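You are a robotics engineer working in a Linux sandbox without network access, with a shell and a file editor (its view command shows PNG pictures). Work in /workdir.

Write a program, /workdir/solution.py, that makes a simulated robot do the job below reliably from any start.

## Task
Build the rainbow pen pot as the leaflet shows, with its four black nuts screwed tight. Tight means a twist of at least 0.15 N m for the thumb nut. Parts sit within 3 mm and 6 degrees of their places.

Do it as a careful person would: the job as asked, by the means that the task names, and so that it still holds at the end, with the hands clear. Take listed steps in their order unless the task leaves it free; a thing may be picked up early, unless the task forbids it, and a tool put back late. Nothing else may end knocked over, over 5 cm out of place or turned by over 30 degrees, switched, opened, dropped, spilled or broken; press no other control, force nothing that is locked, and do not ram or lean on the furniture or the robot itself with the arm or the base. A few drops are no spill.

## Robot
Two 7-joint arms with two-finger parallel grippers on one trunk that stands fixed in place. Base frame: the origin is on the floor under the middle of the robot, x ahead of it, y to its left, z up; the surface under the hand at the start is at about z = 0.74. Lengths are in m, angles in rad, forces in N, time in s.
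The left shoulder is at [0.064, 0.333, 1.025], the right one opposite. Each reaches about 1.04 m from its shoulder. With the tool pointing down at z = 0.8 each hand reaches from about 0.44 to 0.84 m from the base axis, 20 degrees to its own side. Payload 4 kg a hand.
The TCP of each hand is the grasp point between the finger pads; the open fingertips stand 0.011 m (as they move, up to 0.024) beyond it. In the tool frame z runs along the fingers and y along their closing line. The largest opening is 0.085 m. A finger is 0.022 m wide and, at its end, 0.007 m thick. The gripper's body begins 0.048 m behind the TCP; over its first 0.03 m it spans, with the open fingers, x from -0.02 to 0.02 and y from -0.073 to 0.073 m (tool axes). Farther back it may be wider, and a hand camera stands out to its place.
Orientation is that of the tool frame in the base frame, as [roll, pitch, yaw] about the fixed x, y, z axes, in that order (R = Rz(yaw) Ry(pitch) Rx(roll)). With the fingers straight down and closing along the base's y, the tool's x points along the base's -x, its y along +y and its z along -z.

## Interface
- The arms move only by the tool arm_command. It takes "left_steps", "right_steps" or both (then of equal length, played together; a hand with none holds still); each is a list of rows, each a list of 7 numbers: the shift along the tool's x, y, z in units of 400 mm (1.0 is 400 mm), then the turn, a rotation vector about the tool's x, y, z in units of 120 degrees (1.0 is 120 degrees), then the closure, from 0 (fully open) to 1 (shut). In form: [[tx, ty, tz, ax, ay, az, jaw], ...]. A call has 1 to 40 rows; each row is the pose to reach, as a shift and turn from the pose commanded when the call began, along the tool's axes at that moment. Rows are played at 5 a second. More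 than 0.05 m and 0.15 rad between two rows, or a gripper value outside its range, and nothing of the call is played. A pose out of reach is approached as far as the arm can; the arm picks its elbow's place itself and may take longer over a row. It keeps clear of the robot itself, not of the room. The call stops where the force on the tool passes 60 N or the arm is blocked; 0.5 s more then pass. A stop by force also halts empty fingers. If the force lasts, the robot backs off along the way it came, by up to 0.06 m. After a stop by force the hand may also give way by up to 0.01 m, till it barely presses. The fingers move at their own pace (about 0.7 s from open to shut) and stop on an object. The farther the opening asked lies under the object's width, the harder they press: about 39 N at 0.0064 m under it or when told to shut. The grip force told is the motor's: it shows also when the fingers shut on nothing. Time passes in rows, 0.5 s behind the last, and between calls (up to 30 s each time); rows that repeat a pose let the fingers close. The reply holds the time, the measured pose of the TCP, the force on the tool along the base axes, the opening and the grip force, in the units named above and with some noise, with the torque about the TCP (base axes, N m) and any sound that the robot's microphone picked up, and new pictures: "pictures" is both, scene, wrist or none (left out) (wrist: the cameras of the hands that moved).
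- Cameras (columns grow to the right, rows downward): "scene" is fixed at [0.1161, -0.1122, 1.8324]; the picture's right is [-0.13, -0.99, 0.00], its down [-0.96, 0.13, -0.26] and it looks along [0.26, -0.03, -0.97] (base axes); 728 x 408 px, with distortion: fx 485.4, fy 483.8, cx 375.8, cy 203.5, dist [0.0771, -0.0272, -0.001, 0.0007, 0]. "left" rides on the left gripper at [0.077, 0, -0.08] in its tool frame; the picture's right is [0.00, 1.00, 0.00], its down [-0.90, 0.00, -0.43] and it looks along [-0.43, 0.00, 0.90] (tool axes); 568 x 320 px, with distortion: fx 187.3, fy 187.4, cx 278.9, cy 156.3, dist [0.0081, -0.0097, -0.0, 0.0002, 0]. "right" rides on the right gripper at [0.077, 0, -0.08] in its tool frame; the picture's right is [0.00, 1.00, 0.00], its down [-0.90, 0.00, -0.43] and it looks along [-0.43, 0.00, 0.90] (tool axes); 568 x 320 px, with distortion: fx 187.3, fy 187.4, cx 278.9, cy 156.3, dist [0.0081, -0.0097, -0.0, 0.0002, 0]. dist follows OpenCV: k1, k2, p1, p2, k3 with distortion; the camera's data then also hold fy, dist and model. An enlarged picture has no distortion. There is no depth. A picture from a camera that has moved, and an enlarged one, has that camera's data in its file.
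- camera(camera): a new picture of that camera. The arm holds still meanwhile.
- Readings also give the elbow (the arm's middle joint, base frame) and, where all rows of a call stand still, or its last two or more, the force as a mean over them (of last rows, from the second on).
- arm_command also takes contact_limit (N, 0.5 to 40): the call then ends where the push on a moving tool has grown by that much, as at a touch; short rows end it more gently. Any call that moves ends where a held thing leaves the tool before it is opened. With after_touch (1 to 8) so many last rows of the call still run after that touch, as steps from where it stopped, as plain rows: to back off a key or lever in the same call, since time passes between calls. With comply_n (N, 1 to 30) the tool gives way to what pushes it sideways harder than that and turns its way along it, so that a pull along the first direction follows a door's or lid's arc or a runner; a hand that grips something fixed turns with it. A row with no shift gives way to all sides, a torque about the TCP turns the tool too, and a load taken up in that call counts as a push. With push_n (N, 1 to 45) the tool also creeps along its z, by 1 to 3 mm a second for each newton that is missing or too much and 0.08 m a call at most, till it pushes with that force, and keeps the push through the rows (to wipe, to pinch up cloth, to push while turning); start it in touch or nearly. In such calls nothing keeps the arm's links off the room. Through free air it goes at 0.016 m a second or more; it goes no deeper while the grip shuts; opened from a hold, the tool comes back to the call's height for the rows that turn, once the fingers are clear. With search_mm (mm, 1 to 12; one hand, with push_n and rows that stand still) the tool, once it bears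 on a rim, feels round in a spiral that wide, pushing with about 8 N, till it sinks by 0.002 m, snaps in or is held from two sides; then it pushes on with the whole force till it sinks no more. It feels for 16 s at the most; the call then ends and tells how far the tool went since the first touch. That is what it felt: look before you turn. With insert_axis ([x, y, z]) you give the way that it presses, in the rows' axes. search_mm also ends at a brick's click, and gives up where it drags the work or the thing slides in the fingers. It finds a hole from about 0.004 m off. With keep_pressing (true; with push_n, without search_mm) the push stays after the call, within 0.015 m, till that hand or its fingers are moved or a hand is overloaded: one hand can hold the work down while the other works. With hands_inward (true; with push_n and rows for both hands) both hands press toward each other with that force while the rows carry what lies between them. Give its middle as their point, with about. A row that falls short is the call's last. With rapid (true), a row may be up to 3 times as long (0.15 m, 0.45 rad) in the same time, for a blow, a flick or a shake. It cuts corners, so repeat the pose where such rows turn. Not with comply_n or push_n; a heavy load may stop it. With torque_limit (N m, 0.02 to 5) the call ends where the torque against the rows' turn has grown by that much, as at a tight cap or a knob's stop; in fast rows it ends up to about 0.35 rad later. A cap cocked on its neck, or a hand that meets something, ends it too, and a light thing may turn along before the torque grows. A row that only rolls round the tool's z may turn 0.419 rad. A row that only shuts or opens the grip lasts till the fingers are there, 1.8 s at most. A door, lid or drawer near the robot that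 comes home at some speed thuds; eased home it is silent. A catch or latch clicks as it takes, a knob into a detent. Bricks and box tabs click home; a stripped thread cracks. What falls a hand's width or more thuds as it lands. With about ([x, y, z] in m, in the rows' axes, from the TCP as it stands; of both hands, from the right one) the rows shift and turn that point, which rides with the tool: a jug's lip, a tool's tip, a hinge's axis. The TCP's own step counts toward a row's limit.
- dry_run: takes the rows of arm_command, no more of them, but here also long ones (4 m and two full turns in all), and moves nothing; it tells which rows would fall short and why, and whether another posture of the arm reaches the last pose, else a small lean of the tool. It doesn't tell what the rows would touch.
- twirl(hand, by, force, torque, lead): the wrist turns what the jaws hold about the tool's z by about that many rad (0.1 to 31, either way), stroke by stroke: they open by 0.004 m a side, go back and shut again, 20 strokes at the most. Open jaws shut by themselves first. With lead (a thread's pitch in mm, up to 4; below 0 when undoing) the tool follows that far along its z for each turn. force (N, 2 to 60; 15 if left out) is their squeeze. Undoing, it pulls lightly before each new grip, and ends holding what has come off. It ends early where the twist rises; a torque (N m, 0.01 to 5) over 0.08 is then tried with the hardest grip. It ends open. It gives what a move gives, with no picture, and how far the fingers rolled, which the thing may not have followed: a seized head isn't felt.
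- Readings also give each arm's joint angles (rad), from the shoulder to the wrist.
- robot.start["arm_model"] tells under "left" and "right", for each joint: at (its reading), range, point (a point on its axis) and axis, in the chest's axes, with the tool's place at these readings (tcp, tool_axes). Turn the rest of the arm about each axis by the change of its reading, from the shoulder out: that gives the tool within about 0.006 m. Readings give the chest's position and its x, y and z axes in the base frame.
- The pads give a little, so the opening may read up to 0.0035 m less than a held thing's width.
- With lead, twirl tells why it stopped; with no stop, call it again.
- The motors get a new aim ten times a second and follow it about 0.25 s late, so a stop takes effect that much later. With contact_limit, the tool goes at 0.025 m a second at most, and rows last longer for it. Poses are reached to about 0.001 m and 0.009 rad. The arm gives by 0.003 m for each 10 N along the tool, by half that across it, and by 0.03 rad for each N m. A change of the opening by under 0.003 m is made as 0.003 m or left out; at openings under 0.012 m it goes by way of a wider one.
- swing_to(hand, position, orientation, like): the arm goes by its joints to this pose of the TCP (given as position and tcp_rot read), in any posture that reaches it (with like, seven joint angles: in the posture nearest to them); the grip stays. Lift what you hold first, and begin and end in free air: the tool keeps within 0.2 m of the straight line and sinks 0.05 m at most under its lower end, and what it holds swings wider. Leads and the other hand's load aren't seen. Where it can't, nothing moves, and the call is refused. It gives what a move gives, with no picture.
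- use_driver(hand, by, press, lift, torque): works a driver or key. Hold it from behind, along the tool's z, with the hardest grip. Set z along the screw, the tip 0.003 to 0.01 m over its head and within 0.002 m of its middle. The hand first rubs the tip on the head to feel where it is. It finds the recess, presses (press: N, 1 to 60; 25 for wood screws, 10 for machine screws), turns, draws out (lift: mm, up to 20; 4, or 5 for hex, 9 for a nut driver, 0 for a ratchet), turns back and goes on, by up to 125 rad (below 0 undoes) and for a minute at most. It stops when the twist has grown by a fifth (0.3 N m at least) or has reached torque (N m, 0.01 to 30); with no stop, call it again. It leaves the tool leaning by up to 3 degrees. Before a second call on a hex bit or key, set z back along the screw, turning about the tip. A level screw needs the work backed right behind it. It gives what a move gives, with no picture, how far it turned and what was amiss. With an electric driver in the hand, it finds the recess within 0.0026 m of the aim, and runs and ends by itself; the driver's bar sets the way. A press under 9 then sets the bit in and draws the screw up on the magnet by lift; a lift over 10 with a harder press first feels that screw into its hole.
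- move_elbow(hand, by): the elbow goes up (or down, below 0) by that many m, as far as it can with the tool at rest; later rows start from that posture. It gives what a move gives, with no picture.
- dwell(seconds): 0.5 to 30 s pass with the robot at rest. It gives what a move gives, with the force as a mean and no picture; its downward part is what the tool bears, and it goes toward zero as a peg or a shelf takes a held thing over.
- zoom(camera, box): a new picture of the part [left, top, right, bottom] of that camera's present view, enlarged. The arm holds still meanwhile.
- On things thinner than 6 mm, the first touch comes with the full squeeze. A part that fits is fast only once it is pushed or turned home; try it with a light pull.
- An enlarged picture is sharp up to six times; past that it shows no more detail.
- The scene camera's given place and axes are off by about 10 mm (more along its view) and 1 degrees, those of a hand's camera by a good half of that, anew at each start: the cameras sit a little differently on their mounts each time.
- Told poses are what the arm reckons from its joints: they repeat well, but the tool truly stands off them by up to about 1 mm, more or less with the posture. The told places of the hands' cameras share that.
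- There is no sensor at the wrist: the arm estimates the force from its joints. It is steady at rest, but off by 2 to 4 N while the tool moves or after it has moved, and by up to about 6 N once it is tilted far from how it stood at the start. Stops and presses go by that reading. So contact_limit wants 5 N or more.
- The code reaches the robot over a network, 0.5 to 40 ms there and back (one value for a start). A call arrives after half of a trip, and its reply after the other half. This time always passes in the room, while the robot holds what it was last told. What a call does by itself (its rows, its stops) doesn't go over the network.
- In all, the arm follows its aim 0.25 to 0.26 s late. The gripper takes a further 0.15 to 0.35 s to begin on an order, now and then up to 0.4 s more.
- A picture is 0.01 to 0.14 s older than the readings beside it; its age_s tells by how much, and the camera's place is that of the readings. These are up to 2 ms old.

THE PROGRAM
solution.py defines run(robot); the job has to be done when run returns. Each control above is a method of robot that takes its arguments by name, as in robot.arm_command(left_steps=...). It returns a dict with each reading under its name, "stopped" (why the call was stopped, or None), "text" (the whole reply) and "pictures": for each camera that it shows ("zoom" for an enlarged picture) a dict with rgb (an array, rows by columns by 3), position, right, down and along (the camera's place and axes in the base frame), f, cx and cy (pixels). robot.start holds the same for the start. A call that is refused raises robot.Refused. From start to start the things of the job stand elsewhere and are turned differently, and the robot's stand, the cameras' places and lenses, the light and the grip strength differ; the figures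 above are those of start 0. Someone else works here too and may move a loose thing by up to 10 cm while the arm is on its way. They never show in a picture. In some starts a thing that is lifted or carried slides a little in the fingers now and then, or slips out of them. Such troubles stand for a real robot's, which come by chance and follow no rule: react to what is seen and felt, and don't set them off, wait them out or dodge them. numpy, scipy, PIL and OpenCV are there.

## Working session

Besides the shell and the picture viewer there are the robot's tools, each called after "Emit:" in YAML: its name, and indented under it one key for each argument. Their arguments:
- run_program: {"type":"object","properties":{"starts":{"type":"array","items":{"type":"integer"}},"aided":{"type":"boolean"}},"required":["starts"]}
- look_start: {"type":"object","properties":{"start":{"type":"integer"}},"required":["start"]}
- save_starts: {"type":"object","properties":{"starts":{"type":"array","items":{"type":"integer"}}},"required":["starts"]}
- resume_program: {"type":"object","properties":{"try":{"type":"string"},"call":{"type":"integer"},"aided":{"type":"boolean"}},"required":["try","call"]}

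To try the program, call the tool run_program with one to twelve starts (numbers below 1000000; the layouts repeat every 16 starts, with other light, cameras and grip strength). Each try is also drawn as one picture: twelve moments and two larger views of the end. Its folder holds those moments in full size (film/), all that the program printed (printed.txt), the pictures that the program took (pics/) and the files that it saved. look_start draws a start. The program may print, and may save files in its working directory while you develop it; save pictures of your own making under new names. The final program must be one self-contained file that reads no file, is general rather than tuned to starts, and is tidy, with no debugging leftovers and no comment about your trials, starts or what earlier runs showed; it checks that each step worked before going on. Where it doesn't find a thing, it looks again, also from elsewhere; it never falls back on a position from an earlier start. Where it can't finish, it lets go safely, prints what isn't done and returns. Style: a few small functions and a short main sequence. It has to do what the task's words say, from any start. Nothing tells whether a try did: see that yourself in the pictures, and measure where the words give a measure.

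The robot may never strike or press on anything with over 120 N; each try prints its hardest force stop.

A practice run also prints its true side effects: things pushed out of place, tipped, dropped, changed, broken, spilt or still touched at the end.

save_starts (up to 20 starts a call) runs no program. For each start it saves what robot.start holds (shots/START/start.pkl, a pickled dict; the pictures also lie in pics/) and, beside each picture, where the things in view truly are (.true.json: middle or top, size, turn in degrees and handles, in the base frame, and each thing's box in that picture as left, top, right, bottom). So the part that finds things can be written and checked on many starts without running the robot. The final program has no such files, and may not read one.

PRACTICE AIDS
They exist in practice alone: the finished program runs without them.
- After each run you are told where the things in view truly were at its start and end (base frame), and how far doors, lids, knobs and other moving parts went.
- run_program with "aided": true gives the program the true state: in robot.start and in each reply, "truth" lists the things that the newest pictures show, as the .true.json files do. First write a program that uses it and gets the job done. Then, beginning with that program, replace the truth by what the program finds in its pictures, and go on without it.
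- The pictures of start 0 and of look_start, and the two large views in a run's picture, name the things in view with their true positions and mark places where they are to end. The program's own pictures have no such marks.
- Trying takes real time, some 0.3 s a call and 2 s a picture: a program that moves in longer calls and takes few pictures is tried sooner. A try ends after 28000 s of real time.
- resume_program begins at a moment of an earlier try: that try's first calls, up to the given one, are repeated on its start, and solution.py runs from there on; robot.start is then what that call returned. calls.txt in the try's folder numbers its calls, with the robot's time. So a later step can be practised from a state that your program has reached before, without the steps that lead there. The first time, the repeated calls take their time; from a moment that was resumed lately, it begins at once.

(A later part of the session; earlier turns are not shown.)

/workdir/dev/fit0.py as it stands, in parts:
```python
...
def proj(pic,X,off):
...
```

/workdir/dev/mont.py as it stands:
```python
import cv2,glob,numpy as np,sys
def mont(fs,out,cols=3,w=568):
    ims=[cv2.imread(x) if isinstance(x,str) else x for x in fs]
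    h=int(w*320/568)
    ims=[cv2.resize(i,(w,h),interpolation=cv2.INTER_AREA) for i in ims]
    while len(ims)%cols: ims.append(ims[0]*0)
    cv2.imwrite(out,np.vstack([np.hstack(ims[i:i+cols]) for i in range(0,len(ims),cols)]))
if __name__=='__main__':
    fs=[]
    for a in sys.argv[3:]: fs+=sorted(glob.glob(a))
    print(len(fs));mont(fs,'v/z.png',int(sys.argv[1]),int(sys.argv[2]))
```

```bash
cd /workdir; cut -c1-130 runs/008_start15/printed.txt | sed 's/  */ /g; s/ lag \[[^]]*\]//' | grep -v 'dq7 -'
```

```text
stroke 0 0 [-1.3 0.7 3.8] [ 0.11 -0.05 0.1 ] [ 0.3867 -0.1547 0.8778]
t 27.2 dq7 3.047 q3 -0.65 p [ 385. -156.8 876.9] F [-2.6 0.7 3.4] M [0.11 0.01 0.02] 
stroke 1 4 [-1.5 1.1 4.6] [ 0.07 -0.34 0.17] [ 0.3873 -0.1551 0.8775]
t 40.1 dq7 3.105 q3 -0.62 p [ 386.2 -156.1 876.6] F [-0.7 -0.2 3.8] M [0.3 0. 0.1] 
stroke 2 8 [-2.5 0.8 5.4] [ 0.31 -0.23 0.12] [ 0.3864 -0.1548 0.8771]
t 53.6 dq7 3.048 q3 -0.69 p [ 386. -155.8 876.3] F [-3.3 1.9 4.6] M [0.3 0.03 0.13] 
stroke 3 12 [-1.7 0.9 4.4] [ 0.18 -0.21 -0.04] [ 0.3864 -0.1549 0.8767]
t 66.4 dq7 3.110 q3 -0.58 p [ 386.8 -155.3 875.8] F [-0.9 -0.5 3.7] M [ 0.36 -0.29 -0.08] 
stroke 4 16 [-1.6 1. 5. ] [ 0.07 -0.16 0.08] [ 0.3871 -0.155 0.8758]
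t 79.4 dq7 3.102 q3 -0.61 p [ 386.2 -155.3 874.6] F [-1.9 2.8 5.5] M [0.37 0.02 0.19] 
stroke 5 20 [-1.6 1.3 4.1] [ 0.22 0.04 -0.04] [ 0.3867 -0.1548 0.8747]
t 92.3 dq7 3.115 q3 -0.53 p [ 385.4 -155.6 873.7] F [-2.5 -0.8 3.1] M [ 0.25 -0.24 0.04] 
stroke 6 24 [-1.5 1.8 4.9] [ 0.04 -0.29 0.04] [ 0.3867 -0.1547 0.874 ]
t 105.5 dq7 3.177 q3 -0.50 p [ 386.7 -155.3 873.4] F [0. 2.8 3.3] M [ 0.06 -0.13 0.13] 
stroke 7 28 [-3.7 2.7 14.1] [ 0.18 -0.15 0.11] [ 0.3864 -0.1549 0.8716]
t 118.7 dq7 3.138 q3 -0.48 p [ 386.1 -155.7 868.8] F [-3.3 2.3 12.7] M [0.24 0.22 0. ] 
stroke 8 32 [-3. 2.4 13.6] [ 0.21 -0.05 0.01] [ 0.3867 -0.1549 0.8694]
t 128.7 dq7 0.183 q3 1.17 p [ 387.1 -155.2 869.3] F [-2.7 2.7 12.7] M [ 0.05 -0.01 -0.02] 
t 129.6 dq7 0.191 q3 1.15 p [ 387.1 -155.5 869.1] F [-1.9 0. 11.7] M [0.28 0.04 0.03] 
t 130.5 dq7 0.178 q3 1.11 p [ 387.3 -155.9 869. ] F [-1.2 -0.1 12.4] M [ 0.13 -0.16 0.13] 
t 131.4 dq7 0.179 q3 1.06 p [ 387.8 -156.6 868.9] F [-1.4 -0.3 11.7] M [ 0.23 -0.08 0.07] 
t 132.4 dq7 0.194 q3 1.04 p [ 387.8 -157. 868.8] F [-0.4 -2.5 11. ] M [0.17 0.07 0.24] 
t 133.3 dq7 0.173 q3 0.99 p [ 387.5 -157.2 868.8] F [-1. -0.7 12.2] M [ 0.09 -0.11 0.24] 
t 134.2 dq7 0.190 q3 0.96 p [ 387.3 -157.6 868.7] F [-0.4 -3.1 9.1] M [ 0.06 -0.26 0.1 ] 
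t 135.1 dq7 0.182 q3 0.91 p [ 387.3 -157.9 868.2] F [-2.7 -2.6 9.4] M [ 0.12 -0.21 0.12] 
t 136.0 dq7 0.169 q3 0.86 p [ 387. -158.2 868.1] F [-1. -2.5 10.7] M [ 0.14 -0.06 0.08] 
t 137.0 dq7 0.190 q3 0.84 p [ 386.6 -158.6 868.4] F [-0.6 -4.7 9.2] M [0.04 0.03 0.32] 
t 137.9 dq7 0.183 q3 0.78 p [ 386.2 -158.7 868.3] F [-2.8 -4.4 8.5] M [ 0.15 -0.32 0.23] 
t 138.8 dq7 0.180 q3 0.75 p [ 385.7 -159. 867.9] F [-3.5 -4.9 8.3] M [ 0.29 -0.07 0.15] 
t 139.7 dq7 0.171 q3 0.70 p [ 385.4 -159. 867.8] F [-2.7 -3.8 10.2] M [0.36 0.18 0.11] 
t 140.6 dq7 0.180 q3 0.64 p [ 385.2 -158.6 867.9] F [-3.5 -3.3 9.1] M [ 0.36 0.26 -0.01] 
t 141.6 dq7 0.187 q3 0.61 p [ 384.8 -158.5 867.8] F [-2.9 -2.1 9.6] M [0.11 0.25 0.07] 
t 142.5 dq7 0.169 q3 0.56 p [ 384.4 -158.2 867.8] F [-4.1 -1.6 9. ] M [-0.02 0.1 0.06] 
t 143.4 dq7 0.168 q3 0.50 p [ 384.1 -158. 867.8] F [-6. 0.9 10.1] M [ 0.07 -0.16 0.03] 
t 144.3 dq7 0.186 q3 0.47 p [ 384. -157.7 867.5] F [-5.5 -1.5 10.4] M [0.16 0.12 0.06] 
t 145.2 dq7 0.168 q3 0.42 p [ 383.9 -157.4 867.4] F [-5.7 -1.7 9.2] M [0.18 0.05 0.11] 
t 146.2 dq7 0.167 q3 0.36 p [ 383.8 -156.8 867.3] F [-6.4 1.6 9.9] M [ 0.08 -0.2 0.22] 
stroke 9 36 [-3.2 1.8 16.1] [ 0.05 -0.18 0.07] [ 0.3866 -0.1553 0.8717]
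t 157.8 dq7 0.185 q3 1.19 p [ 386.8 -155.4 869.3] F [-2.9 2. 12.8] M [0.32 0.01 0.1 ] 
t 158.7 dq7 0.193 q3 1.17 p [ 386.9 -155.5 869.2] F [-0.8 1.4 12.3] M [ 0.08 0.09 -0.02] 
t 159.6 dq7 0.182 q3 1.13 p [ 387. -155.6 869. ] F [-2.1 0.9 12.5] M [0.28 0.03 0.09] 
t 160.6 dq7 0.185 q3 1.10 p [ 387.1 -155.8 868.9] F [-2.3 1. 13. ] M [ 0.16 -0.08 0.08] 
t 161.5 dq7 0.187 q3 1.06 p [ 387.1 -155.9 868.8] F [-2. 1.1 12. ] M [ 0.27 -0.09 0.06] 
t 162.4 dq7 0.188 q3 1.03 p [ 387.2 -155.7 868.7] F [-3.5 1. 12.7] M [ 0.27 -0.11 0.21] 
t 163.3 dq7 0.178 q3 0.98 p [ 387.3 -155.8 868.5] F [-2.4 0.6 11.8] M [ 0.34 -0.03 0.03] 
t 164.3 dq7 0.183 q3 0.95 p [ 387.2 -155.9 868.4] F [-2.2 0.5 11.3] M [ 0.4 -0.15 0.17] 
t 165.3 dq7 0.178 q3 0.90 p [ 387.1 -156.1 868.2] F [-1.9 1.3 9.4] M [ 0.01 -0.24 0.44] 
t 166.2 dq7 0.187 q3 0.87 p [ 388. -155.5 867.1] F [-0.9 -0.2 9.8] M [ 0.17 -0.36 0.24] 
t 167.1 dq7 0.173 q3 0.82 p [ 388.2 -155.3 866.1] F [0.6 0.2 6.8] M [ 0.22 -0.36 0.22] 
t 168.0 dq7 0.174 q3 0.76 p [ 388.1 -155.4 865.1] F [0.3 0.9 4.4] M [ 0.06 -0.37 0.24] 
t 168.9 dq7 0.187 q3 0.74 p [ 388. -155.5 864.6] F [ 1. -1.6 4.2] M [ 0.05 -0.26 0.05] 
t 169.8 dq7 0.173 q3 0.68 p [ 387.3 -154.9 863.9] F [-1.1 -0.2 5.1] M [ 0.24 -0.13 0.12] 
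t 170.8 dq7 0.187 q3 0.65 p [ 386.8 -155.4 863.3] F [-0.5 -1.6 2.8] M [ 0.28 -0.25 0.22] 
t 171.7 dq7 0.169 q3 0.59 p [ 387.6 -154.8 862.9] F [ 1.4 -0.9 3.3] M [0.27 0. 0.2 ] 
t 172.6 dq7 0.169 q3 0.54 p [ 387.7 -154.8 862.5] F [0.4 0.3 3.9] M [ 0.22 -0.21 0.2 ] 
t 173.5 dq7 0.189 q3 0.50 p [ 386.9 -154.8 862.1] F [0.1 0.6 2.7] M [ 0.2 -0.18 0.23] 
t 174.4 dq7 0.167 q3 0.45 p [ 387. -154.9 861.8] F [ 0.3 -0.5 2.7] M [ 0.17 -0.08 0.17] 
t 175.4 dq7 0.171 q3 0.39 p [ 387.1 -155.2 861.6] F [ 0.7 -0.4 3. ] M [ 0.27 -0.1 0.05] 
stroke 10 40 [-4. 3.7 17.1] [0.22 0.09 0.04] [ 0.3866 -0.1547 0.8724]
t 187.1 dq7 0.185 q3 1.22 p [ 387.3 -155.4 868.4] F [-0.6 -0.7 9.8] M [ 0.12 -0.11 -0.12] 
t 188.0 dq7 0.185 q3 1.20 p [ 388.2 -155.7 867.1] F [ 0.9 -0.8 7.5] M [0.19 0.15 0.21] 
t 189.0 dq7 0.186 q3 1.16 p [ 387.9 -156.4 866.1] F [ 0. -1.7 6.2] M [ 0.32 -0.02 0.06] 
t 189.9 dq7 0.180 q3 1.11 p [ 387.5 -156.4 865.5] F [ 0.6 -1.7 6.7] M [0.46 0.07 0.31] 
t 190.8 dq7 0.199 q3 1.09 p [ 387.1 -156. 864.8] F [-0.5 -1.2 6.1] M [ 0.31 -0.11 0.17] 
t 191.7 dq7 0.176 q3 1.04 p [ 386.4 -156.1 864.4] F [-1.2 -1.2 4.9] M [ 0.32 -0.12 0.02] 
t 192.6 dq7 0.191 q3 1.02 p [ 387.3 -155.7 863.7] F [-1.3 -0.7 6.2] M [ 0.26 -0.03 0.25] 
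t 193.6 dq7 0.179 q3 0.97 p [ 386.8 -155.4 863.2] F [-0.2 -0.5 2.6] M [ 0.12 -0.26 0.1 ] 
t 194.5 dq7 0.194 q3 0.95 p [ 387. -155.3 862.7] F [-1.3 -2.2 3.4] M [ 0.43 -0.22 0.08] 
t 195.4 dq7 0.175 q3 0.90 p [ 386.6 -155. 862.3] F [-0.1 0.3 1.9] M [ 0.29 -0.17 0.02] 
t 196.3 dq7 0.174 q3 0.84 p [ 386.2 -155.5 862.1] F [-1.2 -2. 2.2] M [ 0.18 -0.34 0.08] 
t 197.2 dq7 0.178 q3 0.81 p [ 386.5 -155.5 861.8] F [-1.5 -0.6 2.7] M [ 0.16 -0.1 0. ] 
t 198.2 dq7 0.182 q3 0.76 p [ 387. -154.6 861.7] F [-2.5 -1. 0. ] M [ 0.06 -0.26 -0.06] 
t 199.1 dq7 0.179 q3 0.73 p [ 386.6 -154.8 861.3] F [-1.2 0.3 -0.7] M [ 0.03 -0.31 -0.09] 
t 200.0 dq7 0.170 q3 0.67 p [ 386.7 -155.1 861.1] F [-1. -0.6 0.7] M [ 0.15 -0.26 0.08] 
t 200.9 dq7 0.186 q3 0.64 p [ 387.2 -154.9 861. ] F [-0.7 1.2 0. ] M [-0.06 -0.08 0.04] 
t 201.8 dq7 0.171 q3 0.58 p [ 386.8 -154.9 860.7] F [-0.7 1.1 -0.7] M [ 0.19 -0.12 0.2 ] 
t 203.5 dq7 0.182 q3 0.55 p [ 386.5 -154.8 860.9] F [-0.8 0.1 -1.4] M [ 0.11 -0.29 0.2 ] 
t 204.5 dq7 0.171 q3 0.48 p [ 387.7 -154.3 861.7] F [ 0.2 0.5 -1.2] M [-0.05 -0.21 -0.04] 
t 205.4 dq7 0.175 q3 0.44 p [ 385.7 -155.5 861.6] F [-2.8 -1. -1.6] M [ 0.16 -0.21 -0.02] 
```

```bash
cd /workdir; ls runs/008_start15/film | tr '\n' ' '; python3 -c "
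import cv2,glob,sys
sys.path.insert(0,'dev')
from mont import mont
f=sorted(glob.glob('runs/008_start15/film/*'))
print(cv2.imread(f[0]).shape)
mont(f[6:]+sorted(glob.glob('runs/008_start15/x_*')),'v/z.png',4,470)"
```

```text
00_15s.png 01_27s.png 02_46s.png 03_59s.png 04_79s.png 05_92s.png 06_112s.png 07_125s.png 08_148s.png 09_164s.png 10_194s.png 11_214s.png (400, 640, 3)
```

View /workdir/v/z.png

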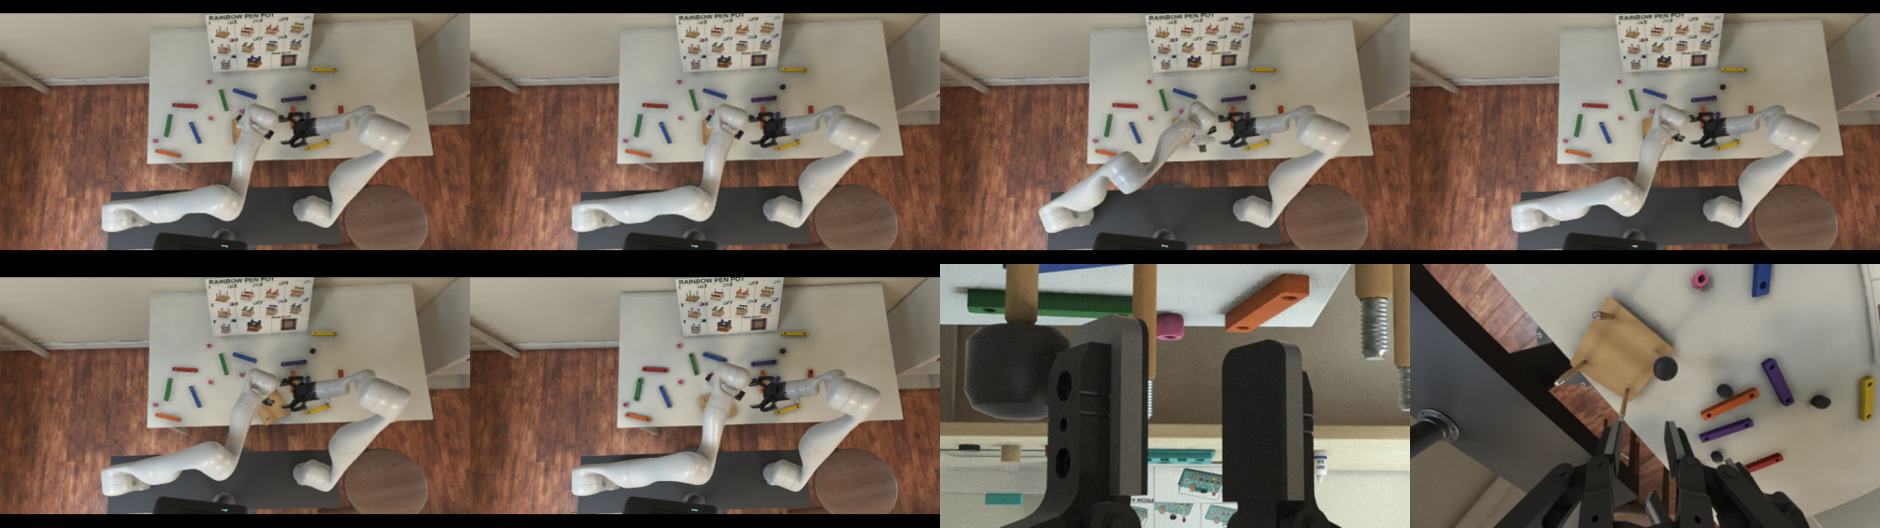

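```bash
cd /workdir
cat > dev/stat.py <<'E'
import json,numpy as np,pickle
from scipy.spatial.distance import cdist
def outl(t):
    l,w=t['size'][:2];a=np.radians(t['yaw']);R=np.array([[np.cos(a),np.sin(a)],[-np.sin(a),np.cos(a)]])
    s=np.linspace(-.5,.5,40);h=np.full(40,.5)
    if 'bead' in t['name']: P=np.c_[np.cos(s*6.28),np.sin(s*6.28)]*.0105
    else: P=np.vstack([np.c_[s,h],np.c_[s,-h],np.c_[h,s],np.c_[-h,s]])*[l,w]
    return P@R+t['centre'][:2]
for i in range(16):
    th=json.load(open(f'shots/{i}/pics/000_scene.true.json'))['things']
    O=[outl(t) for t in th];c=np.array([t['centre'][:2] for t in th])
    G=np.array([[cdist(a,b).min() if a is not b else 1 for a in O] for b in O])
    dl=np.hypot(*(c-[.062,.333]).T);dr=np.hypot(*(c-[.062,-.333]).T)
    mid=np.array([[cdist(c[k:k+1],b).min() if j!=k else 1 for j,b in enumerate(O)] for k in range(1,16)])
    print(i,'gap base %.3f parts %.3f mid %.3f'%(G[0].min(),G[1:,1:].min(),mid.min()),'base L %.2f R %.2f'%(dl[0],dr[0]),'max of min %.3f'%np.minimum(dl,dr).max(),'min %.2f'%np.minimum(dl,dr).min(),'beyond R',(dr>.69).sum())
E
python3 dev/stat.py
```

```text
0 gap base 0.030 parts 0.022 mid 0.033 base L 0.57 R 0.30 max of min 0.565 min 0.25 beyond R 0
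1 gap base 0.028 parts 0.030 mid 0.039 base L 0.75 R 0.49 max of min 0.718 min 0.26 beyond R 1
2 gap base 0.065 parts 0.032 mid 0.044 base L 0.63 R 0.32 max of min 0.707 min 0.30 beyond R 2
3 gap base 0.033 parts 0.020 mid 0.030 base L 0.60 R 0.36 max of min 0.611 min 0.28 beyond R 1
4 gap base 0.034 parts 0.026 mid 0.036 base L 0.69 R 0.41 max of min 0.616 min 0.26 beyond R 1
5 gap base 0.026 parts 0.018 mid 0.034 base L 0.57 R 0.34 max of min 0.649 min 0.25 beyond R 2
6 gap base 0.019 parts 0.026 mid 0.028 base L 0.54 R 0.37 max of min 0.577 min 0.28 beyond R 1
7 gap base 0.030 parts 0.035 mid 0.040 base L 0.81 R 0.56 max of min 0.727 min 0.39 beyond R 2
8 gap base 0.026 parts 0.022 mid 0.036 base L 0.65 R 0.46 max of min 0.606 min 0.27 beyond R 1
9 gap base 0.021 parts 0.029 mid 0.045 base L 0.66 R 0.43 max of min 0.601 min 0.25 beyond R 0
10 gap base 0.020 parts 0.020 mid 0.031 base L 0.68 R 0.38 max of min 0.608 min 0.27 beyond R 0
11 gap base 0.029 parts 0.018 mid 0.037 base L 0.50 R 0.37 max of min 0.571 min 0.21 beyond R 1
12 gap base 0.025 parts 0.041 mid 0.052 base L 0.71 R 0.45 max of min 0.676 min 0.32 beyond R 2
13 gap base 0.023 parts 0.016 mid 0.039 base L 0.72 R 0.47 max of min 0.636 min 0.37 beyond R 1
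14 gap base 0.036 parts 0.031 mid 0.046 base L 0.66 R 0.51 max of min 0.709 min 0.28 beyond R 4
15 gap base 0.037 parts 0.028 mid 0.038 base L 0.56 R 0.42 max of min 0.687 min 0.29 beyond R 4
```

Emit:
save_starts:
  starts: [16,17,18,19,20,21,22,23,24,25,26,27,28,29,30,31]

```text
shots/16: start.pkl, pics/000_scene.true.json, pics/000_right.true.json, pics/000_left.true.json
shots/17: start.pkl, pics/000_scene.true.json, pics/000_right.true.json, pics/000_left.true.json
shots/18: start.pkl, pics/000_scene.true.json, pics/000_right.true.json, pics/000_left.true.json
shots/19: start.pkl, pics/000_scene.true.json, pics/000_right.true.json, pics/000_left.true.json
shots/20: start.pkl, pics/000_scene.true.json, pics/000_right.true.json, pics/000_left.true.json
shots/21: start.pkl, pics/000_scene.true.json, pics/000_right.true.json, pics/000_left.true.json
shots/22: start.pkl, pics/000_scene.true.json, pics/000_right.true.json, pics/000_left.true.json
shots/23: start.pkl, pics/000_scene.true.json, pics/000_right.true.json, pics/000_left.true.json
shots/24: start.pkl, pics/000_scene.true.json, pics/000_right.true.json, pics/000_left.true.json
shots/25: start.pkl, pics/000_scene.true.json, pics/000_right.true.json, pics/000_left.true.json
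shots/26: start.pkl, pics/000_scene.true.json, pics/000_right.true.json, pics/000_left.true.json
shots/27: start.pkl, pics/000_scene.true.json, pics/000_right.true.json, pics/000_left.true.json
shots/28: start.pkl, pics/000_scene.true.json, pics/000_right.true.json, pics/000_left.true.json
shots/29: start.pkl, pics/000_scene.true.json, pics/000_right.true.json, pics/000_left.true.json
shots/30: start.pkl, pics/000_scene.true.json, pics/000_right.true.json, pics/000_left.true.json
shots/31: start.pkl, pics/000_scene.true.json, pics/000_right.true.json, pics/000_left.true.json
```

```bash
cd /workdir; python3 -c "
import pickle,json,sys,numpy as np
sys.path.insert(0,'dev')
from mont import mont
for i in (0,1,7):
  for j in (i,i+16):
    th=json.load(open(f'shots/{j}/pics/000_scene.true.json'))['things'];s=pickle.load(open(f'shots/{j}/start.pkl','rb'))
    print(j,[(t['centre'][:2],t['yaw']) for t in th[:3]],s['left_position'],s['pictures']['scene']['position'],s['pictures']['left']['f'])
ims=[pickle.load(open(f'shots/{i}/start.pkl','rb'))['pictures'][h]['rgb'][:,:,::-1] for i in (1,3,6,7,9,13,18,27) for h in ('left','right')]
mont(ims,'v/z.png',4,480)"
```

```text
0 [([0.315, -0.173], -155.0), ([0.395, -0.476], -123.0), ([0.5, 0.085], 175.0)] [0.3733, -0.0421, 1.0292] [ 0.1161 -0.1122  1.8324] 187.3
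16 [([0.315, -0.173], -155.0), ([0.395, -0.476], -123.0), ([0.5, 0.085], 175.0)] [0.3738, -0.0439, 1.048] [ 0.0484 -0.1623  1.8048] 187.3
1 [([0.54, -0.242], -7.0), ([0.319, -0.285], -110.0), ([0.689, -0.122], -99.0)] [0.3753, 0.0275, 1.0014] [ 0.2863 -0.2827  1.825 ] 187.3
17 [([0.54, -0.242], -7.0), ([0.319, -0.285], -110.0), ([0.689, -0.122], -99.0)] [0.3756, -0.0159, 1.0566] [ 0.0563 -0.2079  2.1138] 187.3
7 [([0.619, -0.26], -90.0), ([0.468, -0.49], 111.0), ([0.761, 0.166], -162.0)] [0.376, -0.0136, 0.9944] [ 0.2537 -0.3028  1.8622] 187.3
23 [([0.619, -0.26], -90.0), ([0.468, -0.49], 111.0), ([0.761, 0.166], -162.0)] [0.3762, 0.0065, 0.987] [ 0.2673 -0.2767  1.8669] 187.3
```

View /workdir/v/z.png

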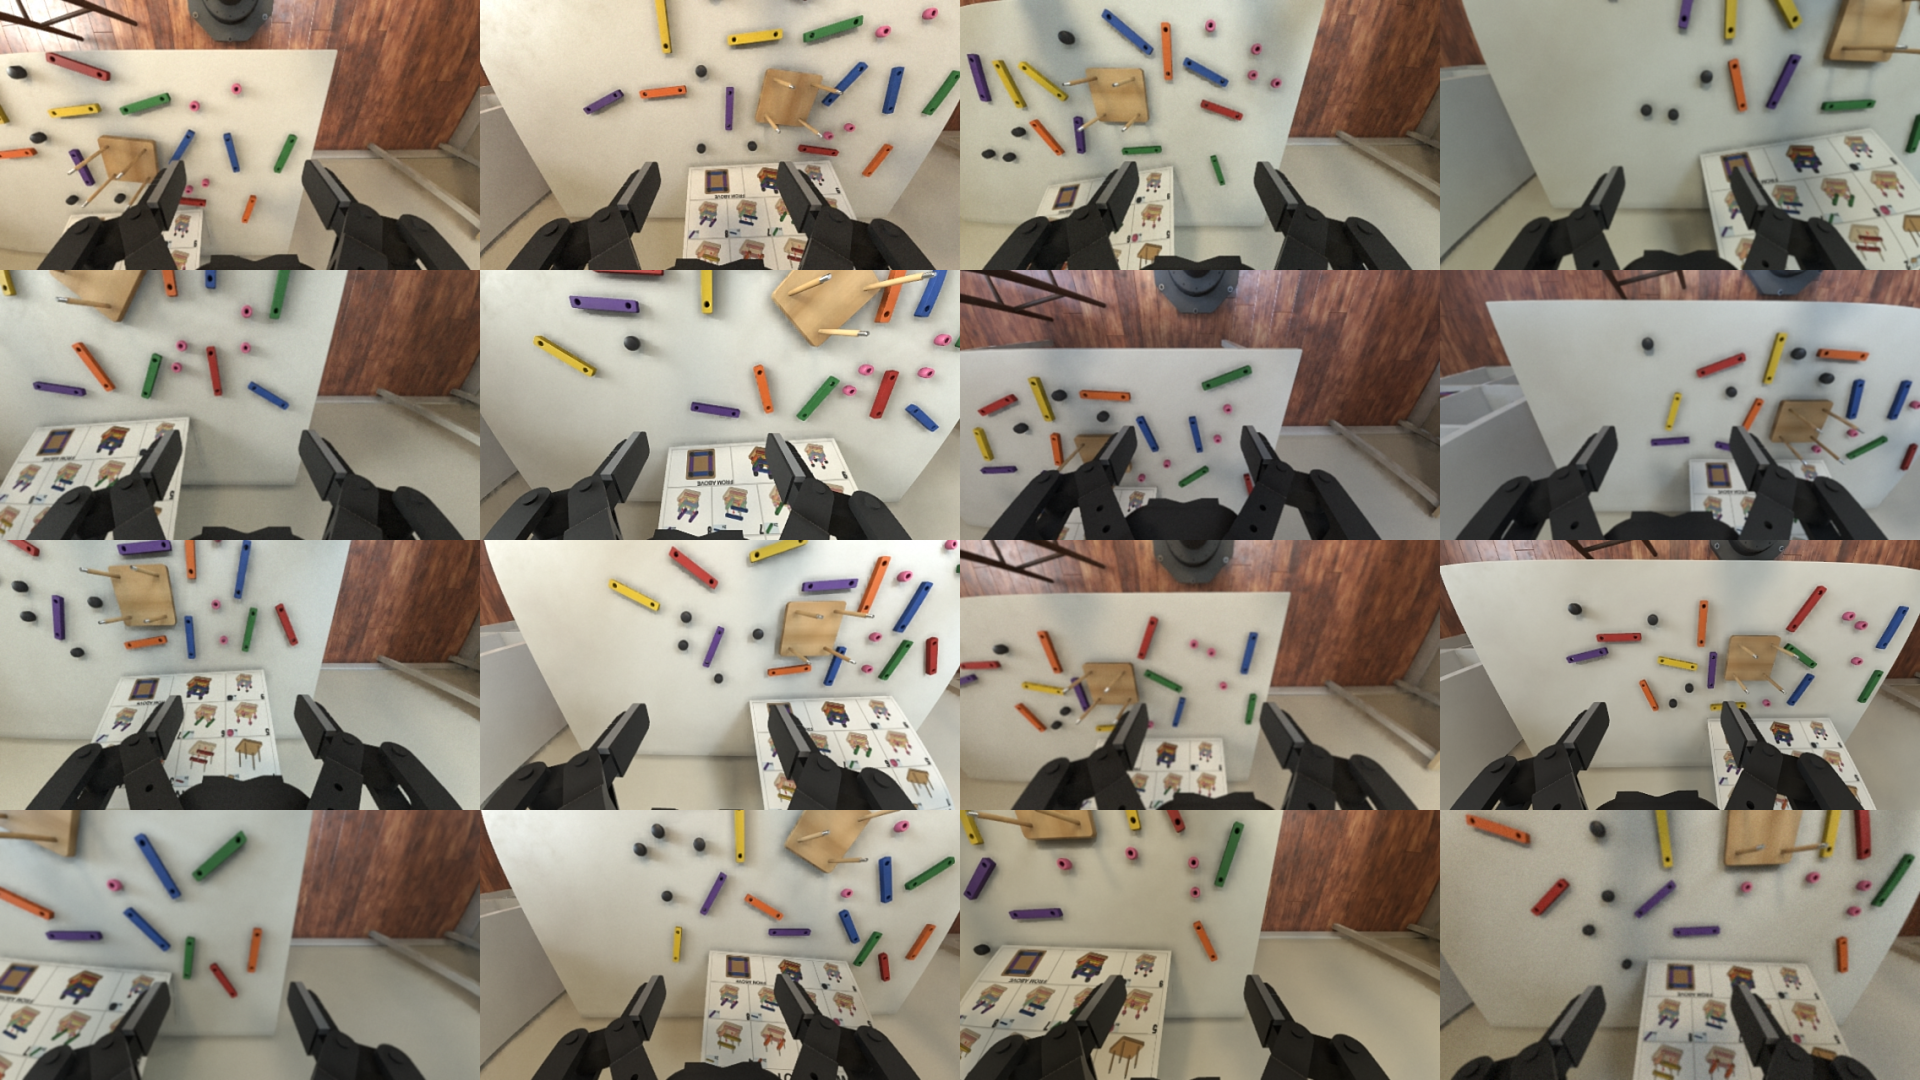

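```bash
cd /workdir/dev; cat > col.py <<'E'
from fit0 import *
import json
np.set_printoptions(suppress=True,linewidth=150)
names='wood red red orange orange yellow yellow pink pink pink pink green green blue blue purple purple'.split()
rows=[]
for i in range(32):
    s=pickle.load(open(f'../shots/{i}/start.pkl','rb'))
    for h in ('left','right'):
        pic=s['pictures'][h];th=json.load(open(f'../shots/{i}/pics/000_{h}.true.json'))['things']
        rgb=cv2.GaussianBlur(pic['rgb'],(3,3),0).astype('f4');v=rgb.max(2);sat=1-rgb.min(2)/(v+1)
        white=np.median(rgb[(sat<.2)&(v>np.percentile(v,55))],axis=0)
        hsv=cv2.cvtColor((rgb/white).astype('f4'),cv2.COLOR_RGB2HSV)
        rows.append(('white',*white))
        for t in th:
            u=proj(pic,np.array([[*t['centre'][:2],.752]]),np.zeros(6))[0].round().astype(int)
            if not(8<u[0]<560 and 8<u[1]<165):continue
            w=hsv[u[1]-5:u[1]+6,u[0]-5:u[0]+6].reshape(-1,3);w=w[w[:,1]>=np.percentile(w[:,1],65)]
            w[:,0]=(w[:,0]+60)%360-60
            rows.append((t['name'],*np.median(w,0)))
W=np.array([r[1:] for r in rows if r[0]=='white']);print(W.min(0),W.max(0),np.percentile(W[:,0]/W[:,2],[0,50,100]))
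for n in ('pot base','barrel bead'):
    A=np.array([r[1:] for r in rows if r[0]==n]);print(n,len(A),np.percentile(A,[0,5,50,95,100],axis=0).T.round(2))
A=np.array([r[1:] for r in rows if r[0]=='drilled stick'])
for lo,hi in ((-60,10),(10,33),(33,80),(80,180),(180,245),(245,300)):
    B=A[(A[:,0]>lo)&(A[:,0]<=hi)];print(lo,hi,len(B));print(np.percentile(B,[0,5,50,95,100],axis=0).T.round(2))
print(cv2.__version__,hasattr(cv2,'SIFT_create'))
E
python3 col.py
```

```text
[148. 141. 125.] [234. 242. 235.] [0.94680852 1.1099034  1.22302163]
pot base 48 [[30.37 30.64 32.18 33.34 33.95]
 [ 0.33  0.37  0.42  0.46  0.47]
 [ 0.72  0.75  0.87  0.98  1.  ]]
barrel bead 157 [[-31.02 -27.33 -23.82 -14.04 212.31]
 [  0.01   0.34   0.47   0.52   0.57]
 [  0.4    0.62   0.77   0.88   1.04]]
-60 10 57
[[-3.66  0.04  1.62  3.87  9.25]
 [ 0.09  0.52  0.66  0.7   0.74]
 [ 0.52  0.63  0.79  0.85  0.87]]
10 33 80
[[15.61 17.33 18.89 19.81 32.39]
 [ 0.27  0.62  0.72  0.76  0.78]
 [ 0.65  0.73  0.99  1.08  1.1 ]]
33 80 78
[[33.66 46.36 48.11 50.11 50.71]
 [ 0.01  0.59  0.7   0.75  0.76]
 [ 0.63  0.8   1.02  1.13  1.18]]
80 180 73
[[113.11 126.93 129.58 134.   135.14]
 [  0.18   0.43   0.47   0.49   0.51]
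 [  0.34   0.48   0.56   0.63   0.66]]
180 245 74
[[207.49 219.78 223.13 224.23 224.75]
 [  0.02   0.32   0.64   0.67   0.69]
 [  0.48   0.62   0.73   0.95   1.04]]
245 300 27
[[260.28 261.23 263.39 266.64 267.96]
 [  0.43   0.45   0.5    0.53   0.53]
 [  0.43   0.51   0.65   0.68   0.73]]
4.12.0 True
```

```bash
cd /workdir; ls; ls dev runs; cat dev/base0.py
```

```text
dev
pics
runs
shots
solution.py
start0
v
dev:
base0.py
col.py
e1.py
e2.py
e3.py
e4.py
e5.py
e6.py
fit0.py
g1.py
g2.py
g3.py
g4.py
mont.py
off.npy
stat.py
x.npy

runs:
002_start15
003_start15
004_start15
005_start15
006_start15
007_start15
008_start15
import numpy as np, pickle, cv2, time
from scipy.spatial.transform import Rotation as Rot
def down(yaw,tilt=0,roll=0): return Rot.from_euler('z',yaw).as_matrix()@np.diag([-1.,1,-1])@Rot.from_rotvec([roll,tilt,0]).as_matrix()
rad=np.radians
LOG=[]
class Arm:
    def __init__(s,robot,name):
        s.robot=robot;s.name=name;s.read(robot.start);s.jaw=0.0 if s.width>0.08 else 1.0
        s.cp,s.cR=s.p.copy(),s.R.copy();s.verbose=True
    def read(s,r):
        n=s.name;s.r=r
        s.p=np.array(r[n+'_position']);s.R=Rot.from_euler('xyz',r[n+'_tcp_rot']).as_matrix()
        s.width=r[n+'_grip_width'];s.q=np.array(r[n+'_joint angles']);s.F=np.array(r[n+'_ft_force']);s.M=np.array(r[n+'_moment'])
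        return r
    def sync(s): s.cp,s.cR=s.p.copy(),s.R.copy()
    def rows(s,p,R,jaw,step=0.04,turn=0.14):
        d=s.cR.T@(np.array(p)-s.cp);w=Rot.from_matrix(s.cR.T@R).as_rotvec()
        n=int(max(1,np.ceil(np.linalg.norm(d)/step),np.ceil(np.linalg.norm(w)/turn)))
        return [list(d*k/n/0.4)+list(w*k/n/np.radians(120))+[jaw] for k in range(1,n+1)]
    def go(s,p=None,R=None,jaw=None,step=0.04,hold=0,**kw):
        p=s.cp if p is None else np.array(p);R=s.cR if R is None else R
        if jaw is not None:s.jaw=jaw
        rows=s.rows(p,R,s.jaw,step);rows+=[rows[-1]]*hold
        r=s.read(s.robot.arm_command(**{s.name+'_steps':[[float(x) for x in w] for w in rows]},**kw))
        s.cp,s.cR=p,R
        if s.verbose or r['stopped']: print(s.name[0],'t',r['time'],'to',np.round(p,4),'e',np.round((s.p-p)*1e3,1),np.round(Rot.from_matrix(s.R@R.T).as_rotvec()*1e3).astype(int),'w',s.width,'F',s.F,r['stopped'] or '')
        if r['stopped']: s.sync()
        return r
    def shot(s,tag,box=None,cam=None):
        cam=cam or s.name
        r=s.robot.zoom(camera=cam,box=[float(b) for b in box]) if box is not None else s.robot.camera(camera=cam)
        pic=r['pictures']['zoom' if box is not None else cam]
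        LOG.append(dict(tag=tag,pic=pic,p=s.p.copy(),R=s.R.copy(),q=s.q.copy(),hand=s.name,truth=r.get('truth'),width=s.width))
        cv2.imwrite(f'x_{len(LOG):02d}_{tag}.png',pic['rgb'][:,:,::-1])
        return pic
    def pix(s,X):
        c=s.R.T@(np.array(X)-s.p)-[0.077,0,-0.08]
        v=np.array([[0,1,0],[-.903,0,-.43],[-.43,0,.903]])@c
        return np.array([278.9,156.3])+187.3*v[:2]/v[2]
    def zoom(s,tag,X,k=6):
        u=s.pix(X);h=np.array([284,160])/k
        u=np.clip(u,h,np.array([568,320])-h)
        return s.shot(tag,[*(u-h),*(u+h)])
    def view(s,X,R,dist):
        a=R@[-.43,0,.903]
        return s.go(np.array(X)-a*dist-R@[0.077,0,-0.08],R)
def dump(): pickle.dump(LOG,open('log.pkl','wb'))
```

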